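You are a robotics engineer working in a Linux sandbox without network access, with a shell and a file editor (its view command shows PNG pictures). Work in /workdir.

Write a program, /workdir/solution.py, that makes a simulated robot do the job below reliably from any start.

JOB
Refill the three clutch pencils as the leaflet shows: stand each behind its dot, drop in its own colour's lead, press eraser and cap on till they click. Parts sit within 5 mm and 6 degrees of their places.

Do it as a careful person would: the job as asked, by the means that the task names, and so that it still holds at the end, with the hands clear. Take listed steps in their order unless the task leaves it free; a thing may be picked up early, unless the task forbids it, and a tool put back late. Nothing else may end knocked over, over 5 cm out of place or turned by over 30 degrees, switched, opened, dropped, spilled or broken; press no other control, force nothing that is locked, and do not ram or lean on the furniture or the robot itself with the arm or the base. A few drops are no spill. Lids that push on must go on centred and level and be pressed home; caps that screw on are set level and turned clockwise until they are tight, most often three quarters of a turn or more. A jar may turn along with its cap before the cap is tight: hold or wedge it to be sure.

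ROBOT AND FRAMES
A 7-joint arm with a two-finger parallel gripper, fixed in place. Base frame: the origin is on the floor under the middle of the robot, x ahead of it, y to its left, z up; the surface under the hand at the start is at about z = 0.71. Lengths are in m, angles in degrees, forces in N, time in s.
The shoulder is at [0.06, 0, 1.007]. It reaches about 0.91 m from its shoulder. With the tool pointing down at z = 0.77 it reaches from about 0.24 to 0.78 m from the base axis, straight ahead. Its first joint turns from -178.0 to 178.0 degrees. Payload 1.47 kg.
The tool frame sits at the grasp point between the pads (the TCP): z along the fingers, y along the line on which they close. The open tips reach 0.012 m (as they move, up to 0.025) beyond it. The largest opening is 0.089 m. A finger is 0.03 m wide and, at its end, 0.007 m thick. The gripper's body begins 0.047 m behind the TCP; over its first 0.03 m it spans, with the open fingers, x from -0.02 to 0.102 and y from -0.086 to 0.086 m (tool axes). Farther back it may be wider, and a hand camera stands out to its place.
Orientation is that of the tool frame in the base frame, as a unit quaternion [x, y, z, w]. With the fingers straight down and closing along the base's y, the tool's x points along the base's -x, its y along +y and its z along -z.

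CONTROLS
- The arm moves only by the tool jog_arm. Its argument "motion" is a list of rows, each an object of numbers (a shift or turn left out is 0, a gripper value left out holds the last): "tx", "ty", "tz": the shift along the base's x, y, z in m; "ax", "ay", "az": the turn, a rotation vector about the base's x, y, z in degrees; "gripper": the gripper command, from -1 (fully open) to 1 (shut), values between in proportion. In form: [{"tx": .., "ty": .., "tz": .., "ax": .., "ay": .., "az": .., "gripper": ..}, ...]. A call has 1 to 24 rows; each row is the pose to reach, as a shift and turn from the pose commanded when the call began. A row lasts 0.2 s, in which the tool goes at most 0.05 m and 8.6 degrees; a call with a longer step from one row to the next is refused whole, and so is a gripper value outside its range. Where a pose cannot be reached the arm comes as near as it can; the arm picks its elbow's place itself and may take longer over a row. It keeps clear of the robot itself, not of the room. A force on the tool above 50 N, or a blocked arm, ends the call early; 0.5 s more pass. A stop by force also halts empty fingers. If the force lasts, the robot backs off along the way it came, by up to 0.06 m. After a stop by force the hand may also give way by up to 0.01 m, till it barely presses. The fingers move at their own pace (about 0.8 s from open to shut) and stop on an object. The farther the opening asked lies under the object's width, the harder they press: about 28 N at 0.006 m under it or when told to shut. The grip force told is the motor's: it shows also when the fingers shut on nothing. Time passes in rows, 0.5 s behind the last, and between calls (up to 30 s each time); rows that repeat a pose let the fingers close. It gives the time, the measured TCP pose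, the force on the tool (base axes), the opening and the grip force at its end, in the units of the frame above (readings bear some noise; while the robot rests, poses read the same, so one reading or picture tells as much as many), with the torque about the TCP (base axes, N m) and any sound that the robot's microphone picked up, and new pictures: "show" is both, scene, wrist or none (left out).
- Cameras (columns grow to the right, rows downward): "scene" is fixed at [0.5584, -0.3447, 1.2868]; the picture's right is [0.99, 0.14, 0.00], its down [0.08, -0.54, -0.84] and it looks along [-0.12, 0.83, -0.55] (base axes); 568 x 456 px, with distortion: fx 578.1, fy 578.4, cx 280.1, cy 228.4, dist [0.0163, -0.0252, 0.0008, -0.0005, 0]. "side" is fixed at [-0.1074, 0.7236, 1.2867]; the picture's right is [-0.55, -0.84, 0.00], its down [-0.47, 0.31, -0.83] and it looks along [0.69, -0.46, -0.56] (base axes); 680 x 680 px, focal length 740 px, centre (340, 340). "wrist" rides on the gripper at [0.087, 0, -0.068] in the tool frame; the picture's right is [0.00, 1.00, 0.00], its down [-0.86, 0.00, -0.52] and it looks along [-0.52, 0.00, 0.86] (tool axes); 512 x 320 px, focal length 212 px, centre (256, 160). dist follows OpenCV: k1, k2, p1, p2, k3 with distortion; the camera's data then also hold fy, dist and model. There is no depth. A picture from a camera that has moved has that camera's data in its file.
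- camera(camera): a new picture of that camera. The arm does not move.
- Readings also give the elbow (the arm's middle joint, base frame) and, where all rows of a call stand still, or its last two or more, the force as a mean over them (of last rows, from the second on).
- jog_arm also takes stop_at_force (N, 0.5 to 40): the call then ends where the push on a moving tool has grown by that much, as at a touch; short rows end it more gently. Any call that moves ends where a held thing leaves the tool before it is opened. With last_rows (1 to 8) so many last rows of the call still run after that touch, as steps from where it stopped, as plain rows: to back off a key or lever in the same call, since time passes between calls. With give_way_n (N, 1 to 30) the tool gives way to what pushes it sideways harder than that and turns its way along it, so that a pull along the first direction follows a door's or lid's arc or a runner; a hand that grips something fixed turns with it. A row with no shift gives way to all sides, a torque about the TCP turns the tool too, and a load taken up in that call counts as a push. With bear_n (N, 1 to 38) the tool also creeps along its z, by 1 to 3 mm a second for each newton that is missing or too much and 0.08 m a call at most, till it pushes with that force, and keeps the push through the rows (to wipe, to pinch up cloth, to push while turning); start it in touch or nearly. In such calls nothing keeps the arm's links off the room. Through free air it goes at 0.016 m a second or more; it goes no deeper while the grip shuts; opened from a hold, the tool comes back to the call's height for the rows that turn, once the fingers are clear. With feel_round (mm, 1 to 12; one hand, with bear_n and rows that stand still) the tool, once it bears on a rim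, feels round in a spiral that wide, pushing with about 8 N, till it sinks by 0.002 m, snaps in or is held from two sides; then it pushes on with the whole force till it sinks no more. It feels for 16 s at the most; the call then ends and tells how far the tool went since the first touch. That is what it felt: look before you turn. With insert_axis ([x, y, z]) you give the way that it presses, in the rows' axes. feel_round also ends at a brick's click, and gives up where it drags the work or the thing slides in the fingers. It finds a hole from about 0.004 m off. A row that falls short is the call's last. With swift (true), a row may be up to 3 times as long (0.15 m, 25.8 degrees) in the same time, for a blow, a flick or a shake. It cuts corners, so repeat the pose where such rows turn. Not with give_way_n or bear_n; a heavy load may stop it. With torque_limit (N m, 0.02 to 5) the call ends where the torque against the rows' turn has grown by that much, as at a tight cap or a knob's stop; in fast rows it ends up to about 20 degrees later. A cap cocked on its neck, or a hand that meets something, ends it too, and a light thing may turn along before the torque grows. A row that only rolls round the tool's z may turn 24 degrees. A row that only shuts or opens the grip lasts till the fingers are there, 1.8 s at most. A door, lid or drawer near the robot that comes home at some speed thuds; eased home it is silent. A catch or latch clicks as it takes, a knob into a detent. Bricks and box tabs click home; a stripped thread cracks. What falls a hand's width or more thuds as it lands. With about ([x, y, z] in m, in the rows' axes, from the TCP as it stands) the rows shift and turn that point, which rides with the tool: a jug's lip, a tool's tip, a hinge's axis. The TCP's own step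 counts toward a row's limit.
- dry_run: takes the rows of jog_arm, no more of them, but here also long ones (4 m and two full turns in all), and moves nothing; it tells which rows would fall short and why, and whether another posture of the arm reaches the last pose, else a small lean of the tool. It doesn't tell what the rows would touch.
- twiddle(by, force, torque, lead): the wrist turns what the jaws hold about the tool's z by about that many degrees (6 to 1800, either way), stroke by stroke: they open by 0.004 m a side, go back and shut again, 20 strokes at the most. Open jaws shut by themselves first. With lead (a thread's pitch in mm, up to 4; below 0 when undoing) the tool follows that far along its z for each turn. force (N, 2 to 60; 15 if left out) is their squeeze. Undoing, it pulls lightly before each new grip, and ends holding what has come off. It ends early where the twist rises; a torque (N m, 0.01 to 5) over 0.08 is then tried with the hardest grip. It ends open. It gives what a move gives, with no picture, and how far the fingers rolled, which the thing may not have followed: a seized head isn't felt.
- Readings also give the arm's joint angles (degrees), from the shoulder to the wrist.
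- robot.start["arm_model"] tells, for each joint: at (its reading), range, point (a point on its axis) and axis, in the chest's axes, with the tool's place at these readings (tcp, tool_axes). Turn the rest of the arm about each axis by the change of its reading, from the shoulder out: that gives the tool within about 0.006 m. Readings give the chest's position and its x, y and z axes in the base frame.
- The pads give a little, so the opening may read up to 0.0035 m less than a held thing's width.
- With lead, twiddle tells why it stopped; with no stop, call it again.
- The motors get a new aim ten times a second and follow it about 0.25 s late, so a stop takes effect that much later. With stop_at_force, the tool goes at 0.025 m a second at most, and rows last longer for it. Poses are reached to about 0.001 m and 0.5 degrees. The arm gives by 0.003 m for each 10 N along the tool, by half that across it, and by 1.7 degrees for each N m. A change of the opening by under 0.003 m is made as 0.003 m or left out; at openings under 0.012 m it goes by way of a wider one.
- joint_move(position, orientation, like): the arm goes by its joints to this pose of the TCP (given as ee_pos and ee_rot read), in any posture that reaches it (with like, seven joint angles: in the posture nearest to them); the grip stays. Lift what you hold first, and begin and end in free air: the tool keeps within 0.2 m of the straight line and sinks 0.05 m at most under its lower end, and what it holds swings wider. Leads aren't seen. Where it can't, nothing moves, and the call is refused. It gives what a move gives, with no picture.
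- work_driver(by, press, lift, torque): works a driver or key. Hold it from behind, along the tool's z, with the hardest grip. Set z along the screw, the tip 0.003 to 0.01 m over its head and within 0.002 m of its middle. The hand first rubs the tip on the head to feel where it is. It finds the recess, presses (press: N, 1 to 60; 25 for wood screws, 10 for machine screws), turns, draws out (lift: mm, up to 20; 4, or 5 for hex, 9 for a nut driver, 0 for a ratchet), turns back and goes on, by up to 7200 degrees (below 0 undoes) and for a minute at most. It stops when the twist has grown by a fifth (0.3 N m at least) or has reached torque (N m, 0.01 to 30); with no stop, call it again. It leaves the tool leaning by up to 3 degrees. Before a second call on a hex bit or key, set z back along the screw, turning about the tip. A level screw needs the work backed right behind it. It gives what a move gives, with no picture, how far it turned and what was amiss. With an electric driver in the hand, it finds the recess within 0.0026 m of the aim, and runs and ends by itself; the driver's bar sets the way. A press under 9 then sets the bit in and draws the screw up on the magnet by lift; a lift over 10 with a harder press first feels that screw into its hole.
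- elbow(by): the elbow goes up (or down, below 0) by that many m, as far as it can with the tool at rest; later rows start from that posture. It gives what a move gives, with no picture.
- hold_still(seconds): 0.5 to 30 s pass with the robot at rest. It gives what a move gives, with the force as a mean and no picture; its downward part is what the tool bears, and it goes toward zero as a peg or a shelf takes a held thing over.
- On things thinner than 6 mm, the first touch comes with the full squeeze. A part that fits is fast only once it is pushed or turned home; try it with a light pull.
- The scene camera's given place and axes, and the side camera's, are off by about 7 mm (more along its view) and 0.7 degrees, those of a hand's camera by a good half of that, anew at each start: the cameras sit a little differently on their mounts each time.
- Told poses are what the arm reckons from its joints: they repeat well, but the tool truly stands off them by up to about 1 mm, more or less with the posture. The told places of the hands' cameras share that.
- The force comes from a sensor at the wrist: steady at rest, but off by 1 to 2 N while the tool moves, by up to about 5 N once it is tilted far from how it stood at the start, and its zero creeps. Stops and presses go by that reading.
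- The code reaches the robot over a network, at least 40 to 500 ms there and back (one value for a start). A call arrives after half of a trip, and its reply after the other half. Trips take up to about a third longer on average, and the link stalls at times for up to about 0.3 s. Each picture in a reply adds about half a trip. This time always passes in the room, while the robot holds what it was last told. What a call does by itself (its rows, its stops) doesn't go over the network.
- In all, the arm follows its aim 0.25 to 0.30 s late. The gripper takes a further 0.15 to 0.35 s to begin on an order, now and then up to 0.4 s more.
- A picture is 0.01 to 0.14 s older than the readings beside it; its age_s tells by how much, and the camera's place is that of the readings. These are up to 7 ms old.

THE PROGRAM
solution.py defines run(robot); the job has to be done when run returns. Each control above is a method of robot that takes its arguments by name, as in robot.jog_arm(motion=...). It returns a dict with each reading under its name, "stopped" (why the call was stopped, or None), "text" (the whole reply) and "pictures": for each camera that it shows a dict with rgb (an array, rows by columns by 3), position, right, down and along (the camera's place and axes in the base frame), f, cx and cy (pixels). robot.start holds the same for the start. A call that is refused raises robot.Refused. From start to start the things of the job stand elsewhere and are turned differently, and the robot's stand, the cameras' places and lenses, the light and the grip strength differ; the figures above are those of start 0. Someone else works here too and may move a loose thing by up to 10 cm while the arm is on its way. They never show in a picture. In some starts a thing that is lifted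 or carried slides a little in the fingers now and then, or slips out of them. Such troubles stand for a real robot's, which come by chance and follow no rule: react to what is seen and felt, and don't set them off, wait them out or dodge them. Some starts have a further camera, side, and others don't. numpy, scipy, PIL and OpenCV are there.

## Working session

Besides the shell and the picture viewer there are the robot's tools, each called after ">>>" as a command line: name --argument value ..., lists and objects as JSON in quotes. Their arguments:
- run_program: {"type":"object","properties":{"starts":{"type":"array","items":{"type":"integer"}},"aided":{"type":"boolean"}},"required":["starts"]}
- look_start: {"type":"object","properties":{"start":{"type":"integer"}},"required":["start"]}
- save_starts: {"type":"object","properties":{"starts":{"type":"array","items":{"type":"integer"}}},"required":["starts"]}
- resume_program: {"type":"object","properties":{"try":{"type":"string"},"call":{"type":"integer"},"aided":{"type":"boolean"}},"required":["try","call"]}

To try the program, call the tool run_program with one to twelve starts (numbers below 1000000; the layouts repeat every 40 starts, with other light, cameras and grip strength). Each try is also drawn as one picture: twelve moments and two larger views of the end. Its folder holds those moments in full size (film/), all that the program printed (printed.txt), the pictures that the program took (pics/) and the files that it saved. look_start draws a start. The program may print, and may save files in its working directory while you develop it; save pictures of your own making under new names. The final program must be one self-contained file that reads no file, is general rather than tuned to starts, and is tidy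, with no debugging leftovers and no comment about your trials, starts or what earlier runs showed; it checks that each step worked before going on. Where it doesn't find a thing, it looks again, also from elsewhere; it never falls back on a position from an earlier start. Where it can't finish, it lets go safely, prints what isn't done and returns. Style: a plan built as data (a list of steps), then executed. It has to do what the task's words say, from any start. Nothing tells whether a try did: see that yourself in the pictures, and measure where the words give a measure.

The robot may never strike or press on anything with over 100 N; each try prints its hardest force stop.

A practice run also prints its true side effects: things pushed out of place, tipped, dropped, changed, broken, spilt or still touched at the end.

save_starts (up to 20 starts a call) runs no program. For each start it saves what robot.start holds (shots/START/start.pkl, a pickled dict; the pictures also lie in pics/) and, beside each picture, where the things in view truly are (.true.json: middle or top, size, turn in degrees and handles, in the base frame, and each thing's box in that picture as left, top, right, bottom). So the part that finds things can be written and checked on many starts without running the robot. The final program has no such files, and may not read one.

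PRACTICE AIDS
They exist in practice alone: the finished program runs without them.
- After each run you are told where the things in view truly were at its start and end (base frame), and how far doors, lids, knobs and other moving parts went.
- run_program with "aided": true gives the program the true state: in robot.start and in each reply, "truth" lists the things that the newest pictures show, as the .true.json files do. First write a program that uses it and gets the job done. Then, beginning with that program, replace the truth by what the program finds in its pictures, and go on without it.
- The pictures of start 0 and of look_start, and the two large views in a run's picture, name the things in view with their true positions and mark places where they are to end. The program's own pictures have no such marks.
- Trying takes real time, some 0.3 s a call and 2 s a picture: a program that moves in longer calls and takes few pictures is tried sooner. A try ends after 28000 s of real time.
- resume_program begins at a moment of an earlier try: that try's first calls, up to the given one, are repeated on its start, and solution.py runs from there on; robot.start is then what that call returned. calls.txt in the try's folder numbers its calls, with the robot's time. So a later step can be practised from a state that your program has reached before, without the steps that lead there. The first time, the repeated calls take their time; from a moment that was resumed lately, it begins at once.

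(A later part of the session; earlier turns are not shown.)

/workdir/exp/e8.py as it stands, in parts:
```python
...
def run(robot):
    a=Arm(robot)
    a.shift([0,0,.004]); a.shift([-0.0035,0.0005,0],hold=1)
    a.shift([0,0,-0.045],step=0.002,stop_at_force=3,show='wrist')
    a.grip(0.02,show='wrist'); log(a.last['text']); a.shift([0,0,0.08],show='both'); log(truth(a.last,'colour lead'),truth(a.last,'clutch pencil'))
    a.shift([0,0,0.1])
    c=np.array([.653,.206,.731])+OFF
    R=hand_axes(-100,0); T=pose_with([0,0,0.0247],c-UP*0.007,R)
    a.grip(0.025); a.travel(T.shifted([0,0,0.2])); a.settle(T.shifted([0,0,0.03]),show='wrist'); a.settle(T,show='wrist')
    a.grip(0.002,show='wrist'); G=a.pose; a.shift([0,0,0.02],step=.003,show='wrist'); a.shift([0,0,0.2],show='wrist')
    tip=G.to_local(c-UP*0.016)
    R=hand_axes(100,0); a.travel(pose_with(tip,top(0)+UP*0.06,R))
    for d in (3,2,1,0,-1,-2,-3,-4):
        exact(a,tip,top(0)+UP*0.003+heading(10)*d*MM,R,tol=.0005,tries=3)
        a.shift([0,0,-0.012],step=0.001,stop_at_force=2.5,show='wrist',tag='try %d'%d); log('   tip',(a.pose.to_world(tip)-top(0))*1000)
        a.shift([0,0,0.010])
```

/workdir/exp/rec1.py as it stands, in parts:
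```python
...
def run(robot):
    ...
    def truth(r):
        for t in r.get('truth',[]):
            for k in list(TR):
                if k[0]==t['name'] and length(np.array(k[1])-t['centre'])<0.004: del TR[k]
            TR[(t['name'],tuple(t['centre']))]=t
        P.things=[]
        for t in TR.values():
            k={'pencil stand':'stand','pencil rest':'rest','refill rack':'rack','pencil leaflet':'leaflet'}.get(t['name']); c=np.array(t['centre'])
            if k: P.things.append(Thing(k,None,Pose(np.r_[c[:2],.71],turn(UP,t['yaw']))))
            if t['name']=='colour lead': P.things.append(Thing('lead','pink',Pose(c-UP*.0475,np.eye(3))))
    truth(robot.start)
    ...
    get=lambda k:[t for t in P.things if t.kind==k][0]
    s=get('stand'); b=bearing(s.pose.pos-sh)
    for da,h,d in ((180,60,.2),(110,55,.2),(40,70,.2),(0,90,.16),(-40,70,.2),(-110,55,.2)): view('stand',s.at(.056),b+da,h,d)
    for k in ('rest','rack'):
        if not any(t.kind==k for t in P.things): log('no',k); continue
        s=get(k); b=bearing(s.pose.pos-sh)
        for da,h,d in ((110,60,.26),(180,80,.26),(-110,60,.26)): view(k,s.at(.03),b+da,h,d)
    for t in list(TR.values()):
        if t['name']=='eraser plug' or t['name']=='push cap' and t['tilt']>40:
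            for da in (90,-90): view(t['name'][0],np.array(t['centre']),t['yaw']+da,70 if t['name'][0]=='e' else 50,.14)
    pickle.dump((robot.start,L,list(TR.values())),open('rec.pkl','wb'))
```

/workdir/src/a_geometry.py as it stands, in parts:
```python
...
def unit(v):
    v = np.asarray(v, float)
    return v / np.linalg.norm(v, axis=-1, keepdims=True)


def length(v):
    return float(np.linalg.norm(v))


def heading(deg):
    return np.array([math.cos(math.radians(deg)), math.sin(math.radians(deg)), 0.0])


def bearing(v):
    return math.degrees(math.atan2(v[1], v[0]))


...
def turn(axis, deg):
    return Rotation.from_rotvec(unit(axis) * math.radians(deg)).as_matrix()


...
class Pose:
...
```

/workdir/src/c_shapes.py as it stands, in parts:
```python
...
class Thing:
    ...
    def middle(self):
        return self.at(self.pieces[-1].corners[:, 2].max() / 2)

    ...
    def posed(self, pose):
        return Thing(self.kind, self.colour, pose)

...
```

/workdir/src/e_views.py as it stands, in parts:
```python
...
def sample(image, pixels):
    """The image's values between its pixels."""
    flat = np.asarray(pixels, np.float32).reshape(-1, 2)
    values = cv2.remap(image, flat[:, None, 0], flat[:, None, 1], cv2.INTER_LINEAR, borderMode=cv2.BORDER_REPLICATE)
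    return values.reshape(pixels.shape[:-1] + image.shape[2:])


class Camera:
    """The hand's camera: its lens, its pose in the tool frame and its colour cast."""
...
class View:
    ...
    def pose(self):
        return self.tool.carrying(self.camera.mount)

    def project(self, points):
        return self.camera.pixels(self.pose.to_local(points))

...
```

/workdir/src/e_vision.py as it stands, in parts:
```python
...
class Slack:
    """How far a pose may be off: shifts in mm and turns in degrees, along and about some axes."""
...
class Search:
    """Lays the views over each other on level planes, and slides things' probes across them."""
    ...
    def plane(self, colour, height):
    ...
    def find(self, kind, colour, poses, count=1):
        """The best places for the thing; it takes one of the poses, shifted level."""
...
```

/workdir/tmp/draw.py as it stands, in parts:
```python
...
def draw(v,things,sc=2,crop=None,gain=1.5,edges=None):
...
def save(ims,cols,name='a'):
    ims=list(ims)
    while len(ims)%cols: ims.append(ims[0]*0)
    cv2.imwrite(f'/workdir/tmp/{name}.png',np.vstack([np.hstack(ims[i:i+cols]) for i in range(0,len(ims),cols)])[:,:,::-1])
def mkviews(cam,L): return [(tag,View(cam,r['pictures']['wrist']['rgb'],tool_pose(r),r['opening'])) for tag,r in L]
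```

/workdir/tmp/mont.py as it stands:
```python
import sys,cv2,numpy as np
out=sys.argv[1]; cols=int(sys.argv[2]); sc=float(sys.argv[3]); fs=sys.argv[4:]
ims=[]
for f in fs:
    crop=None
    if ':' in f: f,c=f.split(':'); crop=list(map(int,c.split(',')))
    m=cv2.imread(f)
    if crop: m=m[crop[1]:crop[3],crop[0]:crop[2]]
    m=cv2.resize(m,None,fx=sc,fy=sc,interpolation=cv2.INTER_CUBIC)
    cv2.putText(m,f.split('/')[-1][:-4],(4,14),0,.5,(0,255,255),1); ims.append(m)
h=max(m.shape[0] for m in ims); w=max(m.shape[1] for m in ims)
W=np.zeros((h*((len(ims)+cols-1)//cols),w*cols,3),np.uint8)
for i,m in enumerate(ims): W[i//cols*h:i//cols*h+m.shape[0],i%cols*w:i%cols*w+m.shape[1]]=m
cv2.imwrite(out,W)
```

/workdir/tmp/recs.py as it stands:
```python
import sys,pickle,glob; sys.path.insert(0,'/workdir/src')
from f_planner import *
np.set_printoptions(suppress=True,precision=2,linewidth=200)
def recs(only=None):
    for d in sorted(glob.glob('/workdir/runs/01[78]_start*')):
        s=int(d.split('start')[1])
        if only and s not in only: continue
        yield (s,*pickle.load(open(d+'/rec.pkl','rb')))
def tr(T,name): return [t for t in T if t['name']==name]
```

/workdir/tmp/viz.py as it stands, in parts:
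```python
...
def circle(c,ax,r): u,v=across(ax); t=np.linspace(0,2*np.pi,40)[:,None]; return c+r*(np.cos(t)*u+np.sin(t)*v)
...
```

```bash
cd /workdir; cat > tmp/v3.py <<'E'
from draw import *
import time
CAL=pickle.load(open('cal.pkl','rb'))
LEN={'pencil':.126,'lead':.095,'eraser':.016,'cap':.028}; RAD={'pencil':.007,'lead':.0028,'eraser':.004,'cap':.007}
NAME={'pencil':'clutch pencil','lead':'colour lead','eraser':'eraser plug','cap':'push cap'}
def lying(kind,level,step): return [Pose(UP*(.71+level+RAD[kind])-heading(a)*LEN[kind]/2,np.column_stack([heading(a+90),UP,heading(a)])) for a in range(0,180,step)]
def standing(level): return [Pose(UP*(.71+level),np.eye(3))]
POSES={'pencil':lying('pencil',.021,6),'lead':standing(.011),'cap':standing(.011)+lying('cap',.011,20)+lying('cap',0,20),'eraser':standing(.005)+lying('eraser',0,30)+lying('eraser',.011,30)}
W={}
for s,st,L,T in recs():
    cam=Camera(st); cam.mount,cam.gains,sp=CAL[s]; V=mkviews(cam,L); sw=[v for t,v in V if t in sys.argv[1].split(',')]; t0=time.time()
    found=[Thing('stand',None,sp)]; out=[s]
    for kind,step in (('leaflet',3),('rack',4)):
        sc,t=Search(sw,found,(.45,.35),.6,3*MM).find(kind,None,[Pose(UP*.71,turn(UP,a)) for a in range(0,360,step)])[0]
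        t,q=fit(t,sw,found,Slack((10,10,.3),(.1,.1,5))); found.append(t)
    for kind in ('pencil','lead','cap','eraser'):
        S=Search(sw,found,(.45,.35),.6); o=kind
        for col in (COLOURS if kind!='eraser' else [None]):
            c=S.find(kind,col,POSES[kind],2 if kind!='eraser' else 5)
            for sc,t in c:
                d=min([length(t.middle-g['centre']) for g in tr(T,NAME[kind])],default=1)
                o+=(' %.2f' if d<.01 else ' (%.2f)')%sc
            found+=[t for sc,t in c[:1 if kind!='eraser' else 3]]
        out.append(o)
    print(*out,'%.1fs'%(time.time()-t0),sep=' | '); W[s]=found
pickle.dump(W,open('found.pkl','wb'))
E
cd tmp; python v3.py sweep; python v3.py sweep,stand
```

```text
41 | pencil 0.63 (0.57) 0.86 (0.74) 0.59 (0.53) | lead (0.55) 0.51 (0.70) (0.67) 0.52 (0.36) | cap 0.70 (0.68) 0.85 (0.66) 0.71 (0.63) | eraser (0.88) (0.88) (0.88) (0.88) (0.88) | 3.5s
43 | pencil 0.65 (0.59) 0.89 (0.75) 0.50 (0.46) | lead (0.38) (0.32) (0.32) 0.30 (0.40) (0.35) | cap 0.74 0.61 0.70 (0.60) 0.87 (0.74) | eraser (0.82) (0.82) (0.82) (0.81) (0.81) | 3.2s
40 | pencil 0.74 (0.64) 0.90 (0.76) 0.67 (0.58) | lead 0.29 (0.26) (0.19) (0.17) (0.33) (0.21) | cap 0.66 (0.58) (0.76) (0.67) 0.87 (0.74) | eraser 0.86 (0.84) (0.84) (0.84) (0.83) | 3.1s
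42 | pencil 0.78 (0.68) 0.90 (0.76) 0.73 (0.65) | lead (0.33) 0.33 (0.28) (0.24) (0.29) (0.28) | cap 0.84 (0.61) 0.45 (0.42) 0.71 (0.43) | eraser 0.85 (0.83) (0.80) (0.80) 0.80 | 2.9s
44 | pencil 0.67 0.61 0.86 0.73 0.53 (0.50) | lead (0.42) 0.40 (0.49) 0.48 (0.54) 0.49 | cap 0.67 (0.57) 0.66 (0.53) 0.76 (0.67) | eraser (0.86) (0.86) (0.85) (0.85) (0.85) | 2.9s
46 | pencil 0.78 0.65 0.90 (0.76) 0.74 (0.63) | lead 0.33 (0.22) 0.22 (0.19) 0.29 (0.26) | cap 0.69 (0.52) 0.87 (0.53) 0.69 (0.48) | eraser (0.86) (0.84) (0.84) (0.84) (0.84) | 2.9s
47 | pencil 0.69 (0.60) 0.89 0.75 0.62 (0.53) | lead 0.49 (0.34) 0.46 (0.35) 0.48 (0.39) | cap 0.74 (0.61) 0.82 (0.45) 0.78 (0.56) | eraser (0.88) 0.84 (0.82) (0.82) (0.81) | 2.9s
49 | pencil 0.72 (0.63) 0.90 (0.76) 0.69 (0.59) | lead 0.25 (0.23) (0.25) (0.20) (0.17) (0.15) | cap 0.67 (0.52) 0.59 (0.30) 0.84 (0.71) | eraser (0.83) (0.83) (0.83) (0.82) (0.82) | 2.7s
51 | pencil 0.67 (0.60) 0.90 (0.76) 0.60 (0.49) | lead 0.33 (0.32) (0.38) (0.32) (0.40) (0.39) | cap 0.76 0.62 0.77 (0.50) 0.80 (0.76) | eraser (0.86) (0.86) (0.82) (0.82) (0.82) | 2.6s
52 | pencil 0.66 (0.57) 0.87 (0.73) 0.60 (0.54) | lead (0.64) 0.50 (0.69) (0.43) 0.46 (0.34) | cap (0.74) (0.71) 0.78 (0.59) 0.70 (0.49) | eraser (0.84) (0.83) (0.83) (0.83) 0.82 | 2.5s
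53 | pencil 0.69 (0.59) 0.87 (0.73) 0.61 (0.55) | lead 0.46 (0.44) (0.31) (0.30) 0.38 (0.31) | cap 0.72 (0.64) 0.70 (0.55) 0.90 (0.62) | eraser (0.89) (0.88) (0.88) (0.88) (0.88) | 2.5s
55 | pencil 0.76 0.67 0.90 (0.77) 0.71 (0.63) | lead 0.34 (0.28) 0.23 (0.22) 0.33 (0.27) | cap 0.76 (0.58) 0.87 (0.54) 0.69 (0.56) | eraser (0.87) (0.82) (0.81) (0.81) (0.81) | 2.5s
59 | pencil 0.60 (0.57) 0.87 0.74 0.57 (0.53) | lead 0.44 (0.35) (0.34) (0.26) (0.39) 0.34 | cap 0.91 (0.70) 0.67 (0.50) 0.73 (0.53) | eraser (0.85) (0.84) (0.84) (0.84) (0.84) | 2.6s
73 | pencil 0.76 (0.66) 0.90 (0.76) 0.72 (0.64) | lead 0.35 (0.32) (0.28) 0.28 0.32 (0.29) | cap 0.69 (0.58) 0.54 (0.42) 0.69 (0.50) | eraser (0.87) (0.87) (0.87) (0.87) (0.86) | 2.5s
41 | pencil 0.70 (0.66) 0.89 (0.76) 0.72 (0.65) | lead 0.51 (0.49) (0.68) (0.57) 0.48 (0.35) | cap 0.83 (0.67) 0.85 (0.61) 0.85 (0.63) | eraser (0.94) (0.94) (0.94) (0.94) (0.93) | 5.2s
43 | pencil 0.74 (0.68) 0.92 (0.79) 0.73 (0.67) | lead (0.25) (0.23) 0.35 (0.29) 0.22 (0.21) | cap 0.81 (0.69) 0.83 (0.56) 0.92 (0.74) | eraser (0.89) (0.89) (0.88) (0.88) (0.87) | 4.9s
40 | pencil 0.77 (0.69) 0.93 (0.80) 0.76 (0.67) | lead (0.26) 0.24 0.26 (0.20) 0.22 (0.20) | cap 0.75 0.63 0.94 (0.77) 0.92 (0.70) | eraser 0.92 (0.91) (0.90) (0.90) (0.90) | 5.0s
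42 | pencil 0.81 (0.73) 0.92 (0.81) 0.76 (0.68) | lead 0.38 (0.23) 0.31 (0.26) 0.37 (0.27) | cap 0.82 (0.53) 0.75 (0.49) 0.78 (0.60) | eraser 0.88 (0.88) (0.84) (0.84) (0.83) | 4.4s
44 | pencil 0.67 (0.60) 0.86 (0.73) 0.62 0.58 | lead 0.41 (0.36) 0.53 (0.45) 0.52 (0.42) | cap 0.83 (0.59) 0.80 (0.49) 0.87 (0.70) | eraser (0.93) (0.93) (0.93) (0.93) (0.92) | 4.7s
46 | pencil 0.84 0.71 0.94 (0.80) 0.77 0.67 | lead 0.37 (0.21) 0.35 0.30 0.39 (0.25) | cap 0.69 0.58 0.93 (0.52) 0.78 (0.44) | eraser (0.91) (0.91) (0.90) (0.90) (0.90) | 4.7s
47 | pencil 0.74 (0.66) 0.90 (0.77) 0.74 (0.64) | lead 0.41 (0.27) 0.45 (0.30) 0.39 (0.33) | cap 0.82 0.72 0.82 (0.62) 0.81 (0.67) | eraser (0.94) (0.86) (0.85) 0.85 (0.85) | 4.7s
49 | pencil 0.78 (0.69) 0.91 (0.78) 0.73 (0.63) | lead 0.32 (0.21) 0.27 (0.26) 0.31 (0.20) | cap 0.68 (0.59) 0.71 (0.39) 0.96 (0.66) | eraser (0.90) (0.90) (0.90) (0.90) (0.90) | 4.7s
51 | pencil 0.69 (0.62) 0.93 (0.77) 0.70 (0.63) | lead 0.36 (0.28) 0.32 (0.29) 0.34 (0.34) | cap 0.83 0.73 0.82 0.53 0.85 (0.58) | eraser (0.88) (0.87) (0.86) (0.85) (0.85) | 4.7s
52 | pencil 0.76 (0.66) 0.93 (0.78) 0.63 (0.57) | lead 0.46 (0.41) (0.37) (0.30) 0.43 (0.34) | cap 0.80 0.79 0.82 (0.69) 0.87 (0.54) | eraser (0.92) (0.91) (0.90) (0.89) (0.89) | 4.9s
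53 | pencil 0.76 (0.68) 0.90 (0.79) 0.72 (0.65) | lead 0.47 (0.33) 0.34 (0.30) 0.41 (0.27) | cap 0.78 0.65 0.81 (0.55) 0.96 (0.67) | eraser (0.95) (0.95) (0.95) (0.95) (0.94) | 4.7s
55 | pencil 0.79 (0.72) 0.90 0.81 0.78 (0.69) | lead 0.47 (0.23) 0.40 (0.23) 0.45 (0.25) | cap 0.71 (0.55) 0.90 (0.57) 0.70 (0.55) | eraser (0.94) (0.87) (0.85) (0.84) (0.83) | 4.9s
59 | pencil 0.67 (0.63) 0.90 0.77 0.65 (0.60) | lead 0.47 (0.27) 0.34 (0.32) 0.41 (0.32) | cap 0.94 (0.78) 0.80 (0.57) 0.85 (0.46) | eraser (0.93) (0.91) (0.90) (0.88) (0.88) | 4.8s
73 | pencil 0.81 (0.73) 0.93 (0.80) 0.79 (0.71) | lead 0.31 (0.26) 0.41 (0.27) 0.32 (0.27) | cap 0.77 (0.46) 0.65 (0.45) 0.79 (0.54) | eraser (0.93) (0.92) (0.92) (0.92) (0.92) | 5.2s
```

```bash
cd /workdir/tmp; cat > t.py <<'E'
from draw import *
CAL=pickle.load(open('cal.pkl','rb')); W=pickle.load(open('found.pkl','rb')); ims=[]
for s,st,L,T in recs([41,47]):
    cam=Camera(st); cam.mount,cam.gains,sp=CAL[s]; V=mkviews(cam,L); sw=[v for t,v in V if t in ('sweep','stand')]
    S=Search(sw,[t for t in W[s] if t.kind!='eraser'],(.45,.35),.6); im=np.dstack([S.plane('white',.714)*255]*3).astype(np.uint8).copy()
    for t in W[s]:
        if t.kind=='eraser': cv2.circle(im,tuple(((t.middle[:2]-S.corner)/S.cell).astype(int).tolist()),8,(255,0,0)); print(t.middle,t.axis)
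    ims.append(im[::-1])
save(ims,2)
E
python t.py
```

```text
[0.4  0.55 0.71] [-0.87  0.5   0.  ]
[0.42 0.52 0.71] [-0.87  0.5   0.  ]
[0.5  0.39 0.71] [-0.87  0.5   0.  ]
[0.42 0.55 0.71] [-0.87  0.5   0.  ]
[0.49 0.48 0.71] [-0.87  0.5   0.  ]
[0.45 0.52 0.71] [-0.87  0.5   0.  ]
```

View /workdir/tmp/a.png

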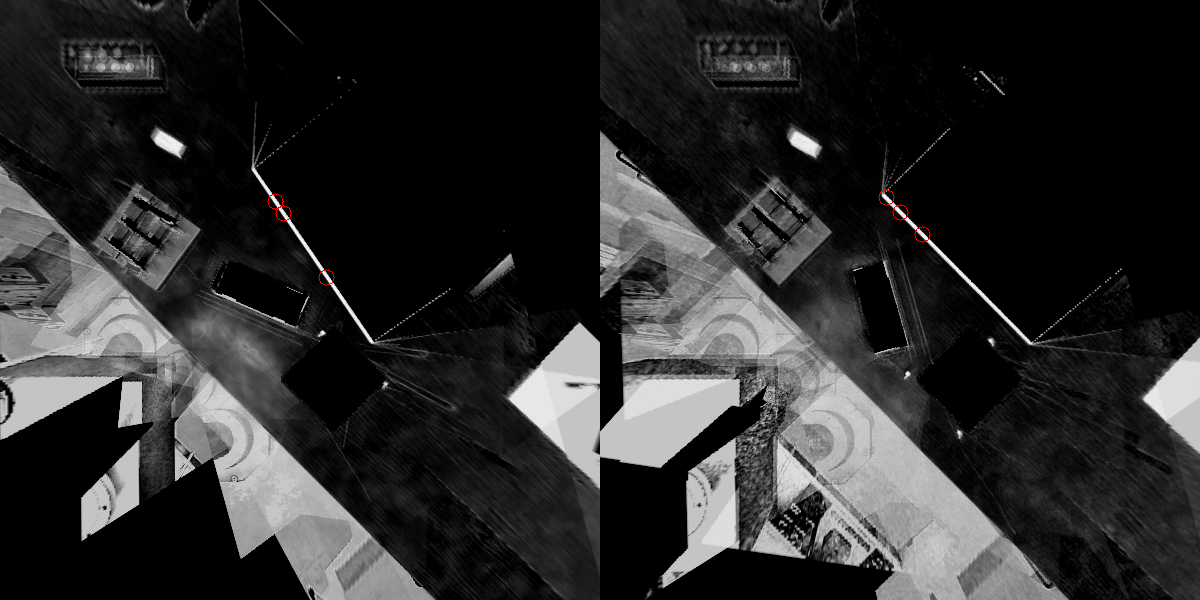

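```bash
cd /workdir/tmp; cat > t.py <<'E'
from draw import *
CAL=pickle.load(open('cal.pkl','rb')); W=pickle.load(open('found.pkl','rb')); ims=[]
for s,st,L,T in recs([47]):
    cam=Camera(st); cam.mount,cam.gains,sp=CAL[s]; V=mkviews(cam,L); al=[v for t,v in V]
    F=[t for t in W[s] if t.kind in FIXTURES]
    for t in W[s]:
        if t.kind=='pencil':
            b=[np.mean([sample(v.rgb,v.project(t.at(h)[None])) for v in al[9:12] for h in hs]) for hs in ((.03,.04,.05),(.076,.086,.096))]
            if b[0]>b[1]: t=t.posed(Pose(t.at(.126),t.pose.rot@turn([0,1,0],180)))
        if t.kind in ('pencil','lead','cap'):
            t,q=fit(t,al,F,Slack((5,5,2),(3,3,5))); F.append(t); print(t,q,t.middle*1000,t.axis)
    for n in ('clutch pencil','colour lead','push cap'): print([g['centre'] for g in tr(T,n)])
    P=[t for t in F if t.kind=='pencil']; ax=-unit(sum(t.axis for t in P)*[1,1,0]); c=np.mean([t.middle for t in P],0)-ax*.003
    F.append(Thing('rest',None,Pose(np.r_[c[:2],.71],turn(UP,bearing(ax)))))
    rack=F[2]
    for i in (9,10,11): ims.append(draw(al[i],F,3,(c,250)))
    for i in (12,13,14): ims.append(draw(al[i],F,3,(rack.at(.03),250)))
save(ims,3)
E
python t.py
```

```text
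the pink pencil 0.7303856476419662 [207.88 484.16 737.83] [-0.71  0.71 -0.02]
the blue pencil 0.7421155099089259 [241.7  517.91 738.47] [-0.71  0.71 -0.03]
the green pencil 0.7403868548987159 [174.27 449.89 738.21] [-0.71  0.7  -0.02]
the pink lead 0.8181889714701951 [654.34 194.89 768.12] [ 0.   -0.01  1.  ]
the blue lead 0.8179030351719172 [590.68 257.92 768.38] [0. 0. 1.]
the green lead 0.8751675818512106 [622.36 226.6  767.71] [-0.01 -0.    1.  ]
the pink cap 0.8265927419769648 [583.52 123.6  734.31] [0.   0.02 1.  ]
the blue cap 0.798177395845894 [551.54 155.78 734.77] [0.01 0.01 1.  ]
the green cap 0.858224463849482 [519.79 187.53 734.82] [0.   0.01 1.  ]
[[0.208, 0.484, 0.738], [0.242, 0.518, 0.738], [0.174, 0.45, 0.738]]
[[0.654, 0.195, 0.769], [0.59, 0.258, 0.769], [0.622, 0.227, 0.769]]
[[0.583, 0.124, 0.735], [0.551, 0.156, 0.735], [0.52, 0.188, 0.735]]
```

View /workdir/tmp/a.png

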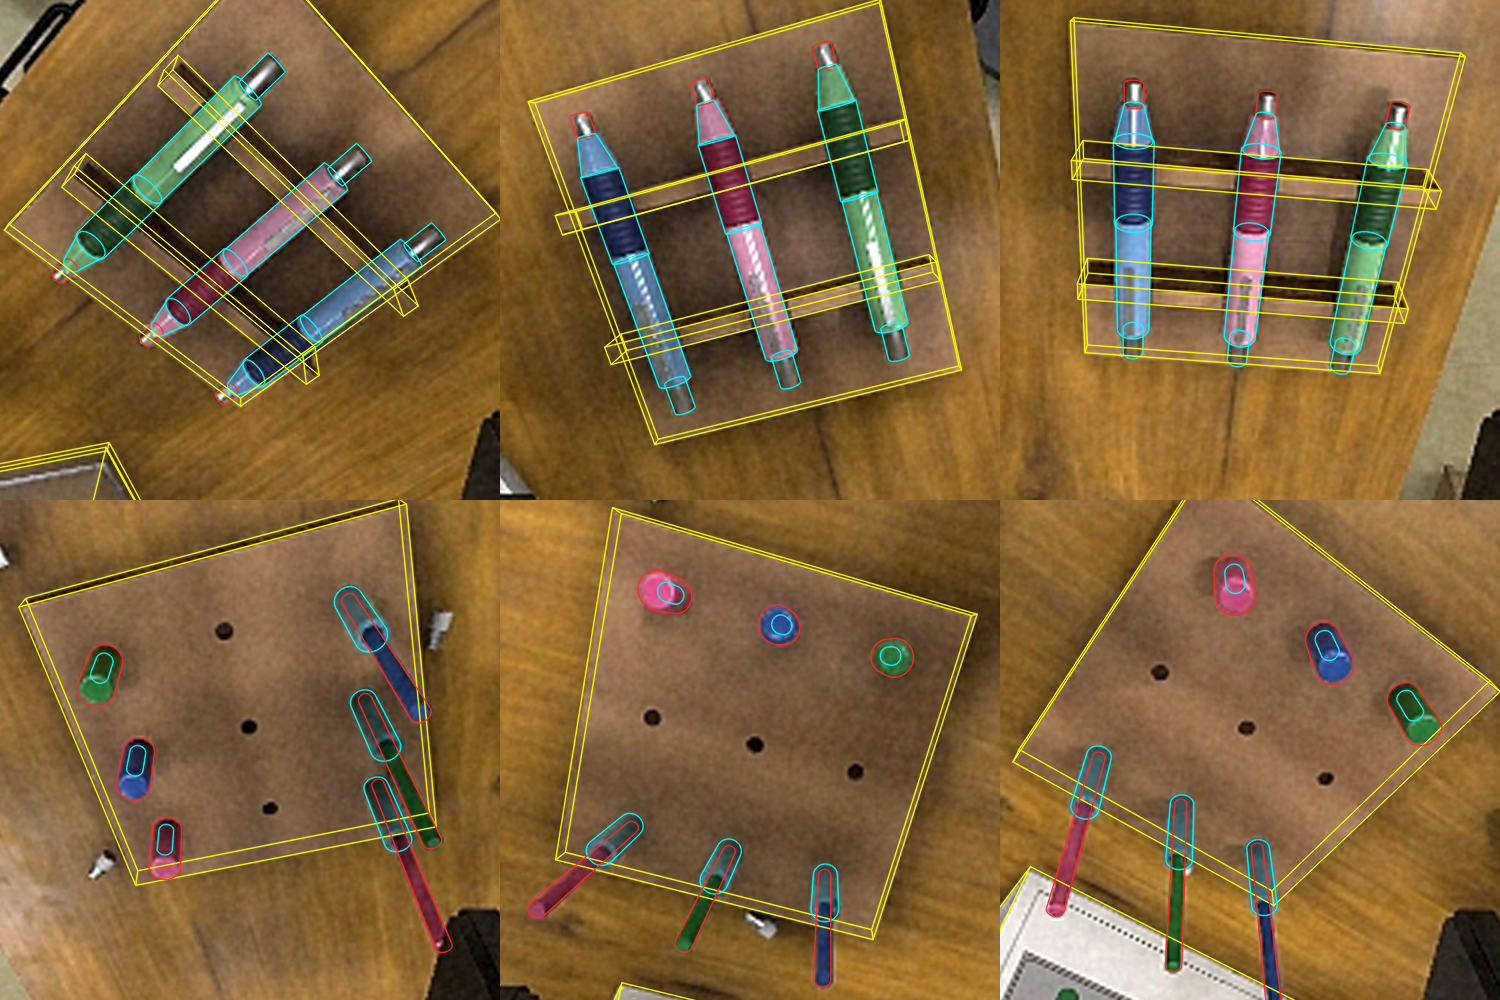

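```bash
cd /workdir/tmp; cat > t.py <<'E'
from draw import *
CAL=pickle.load(open('cal.pkl','rb')); W=pickle.load(open('found.pkl','rb')); ims=[]
kind=sys.argv[1]; nm={'e':'eraser plug','p':'push cap'}[kind]
for s,st,L,T in recs():
    cam=Camera(st); cam.mount,cam.gains,sp=CAL[s]; V=mkviews(cam,L); al=[v for t,v in V if t==kind]
    G=[t for t in T if t['name']==nm and (kind=='e' or t['tilt']>40)]
    for i,v in enumerate(al):
        g=max(G,key=lambda g:-length(v.pose.pos-g['centre'])) if len(G)*2!=len(al) else G[i//2]
        ims.append(cv2.putText(draw(v,[],3,(np.array(g['centre']),75),gain=1.8),f'{s} {i}',(2,12),0,.4,(255,255,0)))
save(ims,10,kind)
E
python t.py e; python t.py p
```

```text
(no output)
```

View /workdir/tmp/e.png

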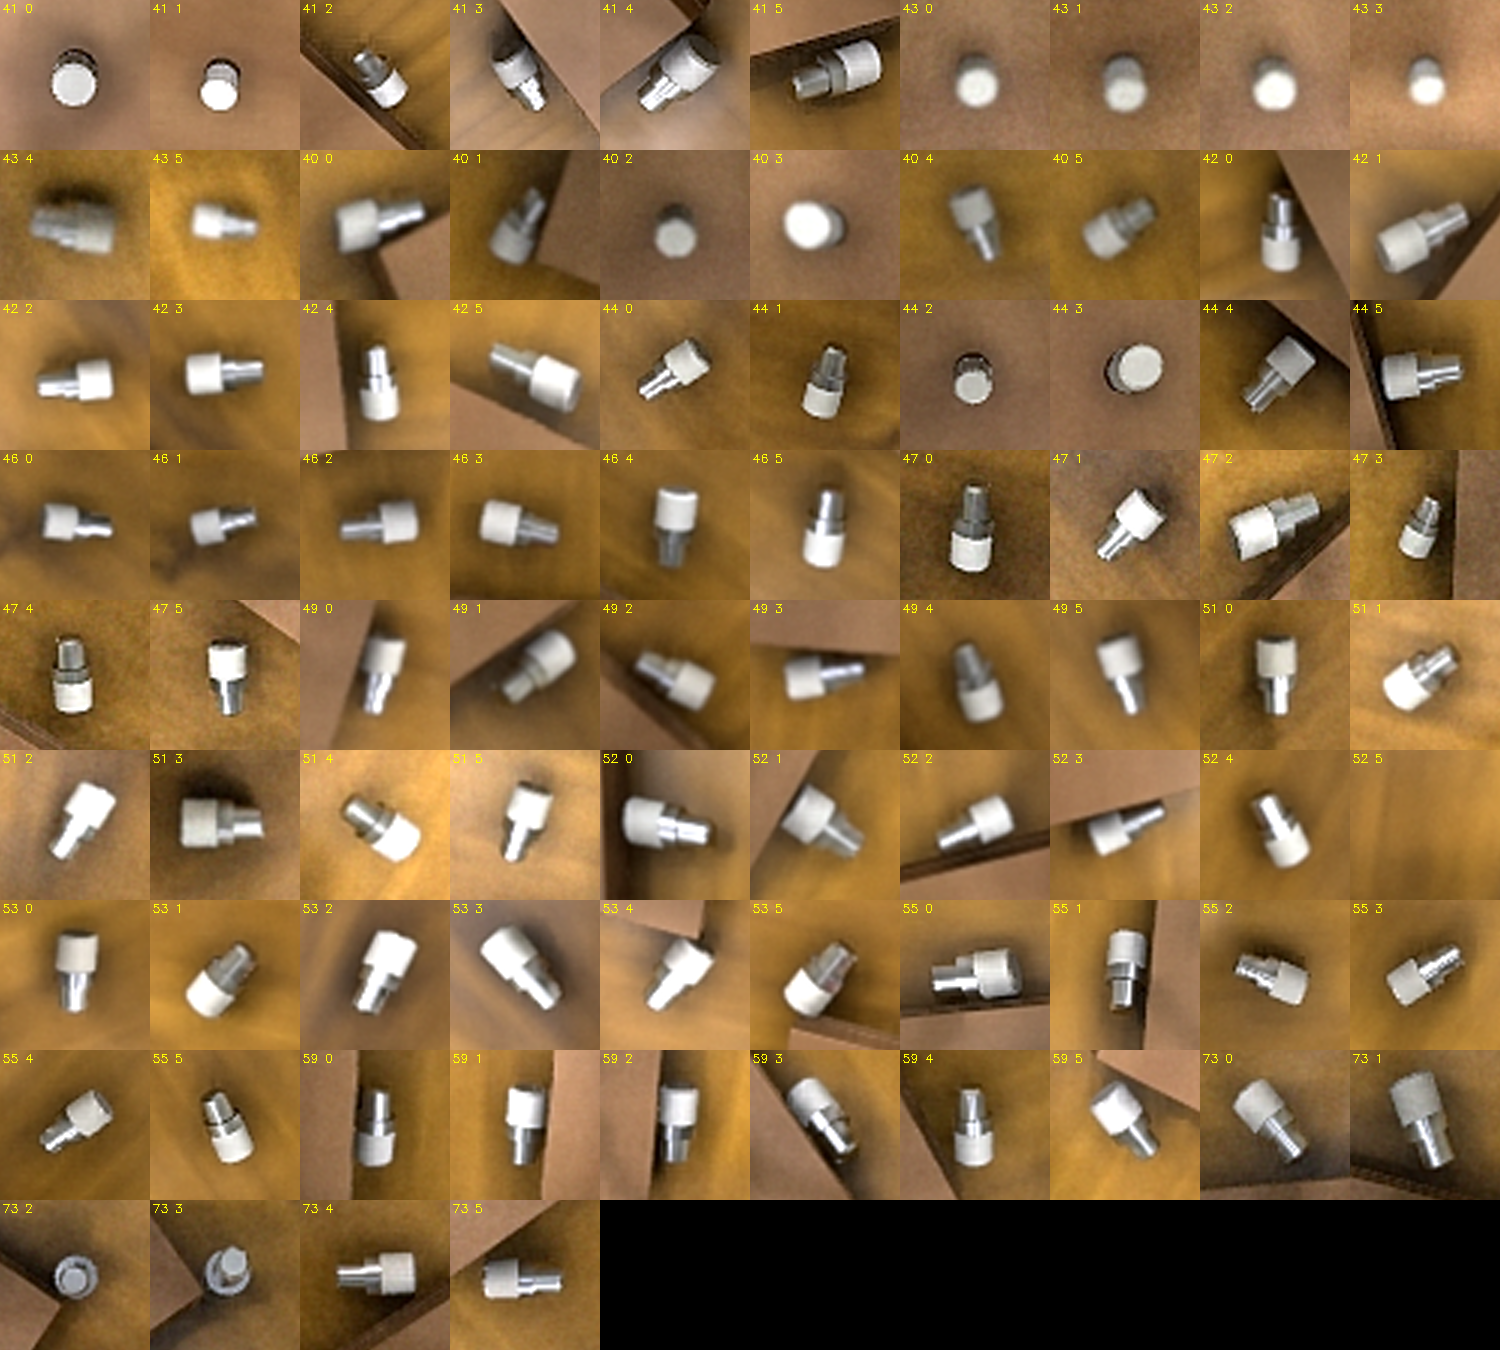

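View /workdir/tmp/p.png

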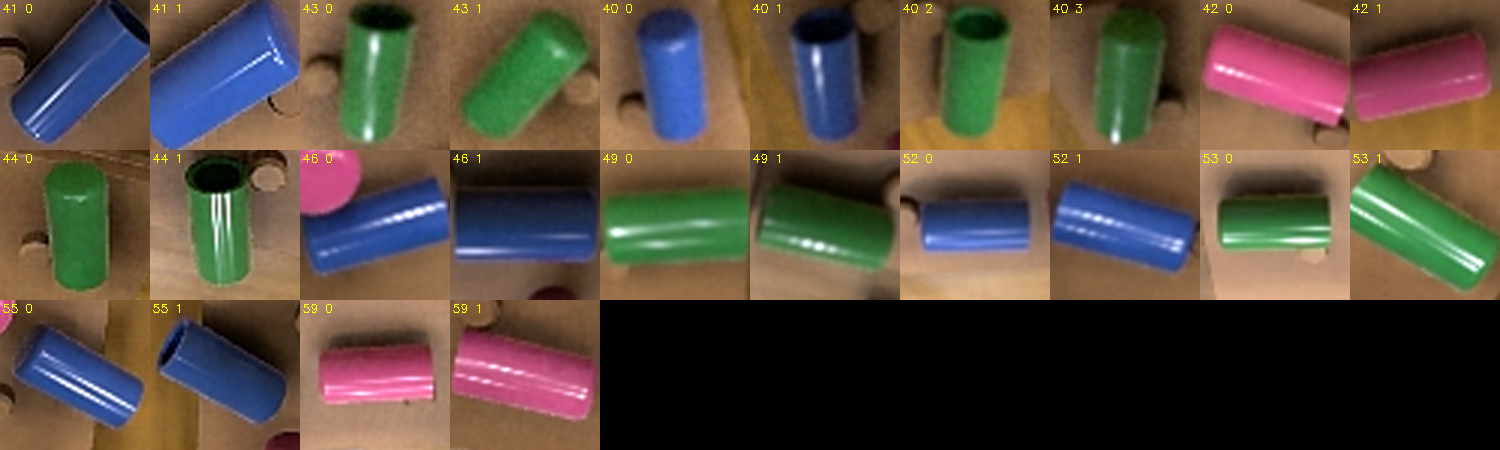

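```bash
cd /workdir; cat > tmp/t.py <<'E'
import sys; sys.path.insert(0,'tmp')
from layouts import things
from recs import *
d=heading(45); e=heading(135)
for s,st,L,T in recs():
    f=lambda n:[(round(np.dot(t['centre'],d),3),round(np.dot(t['centre'],e),3)) for t in tr(T,n)]
    print(s,'tv',f('television'),[(t['size'],t['yaw'],t['foot_top_z']) for t in tr(T,'television')][:1],'leaf',f('pencil leaflet'),'rack',f('refill rack'),'er',[a for a,b in f('eraser plug')])
print(sorted({t['name'] for s,st,L,T in recs() for t in T}))
E
python tmp/t.py | sed 's/np.float64//g'; python tmp/mont.py tmp/a.png 4 3 runs/010_start0/pics/{078,080,081,089}_wrist.png:200,0,312,200
```

```text
41 tv [] [] leaf [((0.735), (-0.044))] rack [((0.5), (-0.23))] er [(0.5), (0.545), (0.561)]
43 tv [] [] leaf [((0.785), (-0.117))] rack [((0.52), (-0.406))] er [(0.516), (0.52), (0.633)]
40 tv [] [] leaf [((0.844), (-0.034))] rack [((0.606), (-0.317))] er [(0.682), (0.606), (0.681)]
42 tv [] [] leaf [((0.907), (-0.044))] rack [((0.656), (-0.281))] er [(0.712), (0.541), (0.677)]
44 tv [] [] leaf [((0.735), (-0.054))] rack [((0.5), (-0.279))] er [(0.595), (0.5), (0.585)]
46 tv [] [] leaf [((0.889), (-0.118))] rack [((0.662), (-0.317))] er [(0.772), (0.619), (0.566)]
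47 tv [] [] leaf [((0.781), (-0.107))] rack [((0.55), (-0.28))] er [(0.467), (0.634), (0.459)]
49 tv [] [] leaf [((0.886), (-0.046))] rack [((0.651), (-0.28))] er [(0.709), (0.646), (0.55)]
51 tv [] [] leaf [((0.756), (-0.177))] rack [((0.511), (-0.364))] er [(0.539), (0.419), (0.46)]
52 tv [] [] leaf [((0.743), (0.006))] rack [((0.5), (-0.18))] er [(0.585), (0.421), (0.482), (0.441)]
53 tv [] [] leaf [((0.794), (0.057))] rack [((0.55), (-0.18))] er [(0.474), (0.474), (0.466)]
55 tv [] [] leaf [((0.919), (-0.146))] rack [((0.651), (-0.33))] er [(0.73), (0.711), (0.649)]
59 tv [] [] leaf [((0.79), (-0.039))] rack [((0.549), (-0.23))] er [(0.471), (0.629), (0.489)]
73 tv [] [] leaf [((0.889), (-0.042))] rack [((0.65), (-0.23))] er [(0.736), (0.731), (0.608)]
['book', 'clutch pencil', 'colour lead', 'eraser', 'eraser plug', 'lead tube', 'notebook', 'paper sheet', 'pencil leaflet', 'pencil rest', 'pencil stand', 'push cap', 'refill rack', 'remote volume down button', 'remote volume up button', 'top grey drawer']
```

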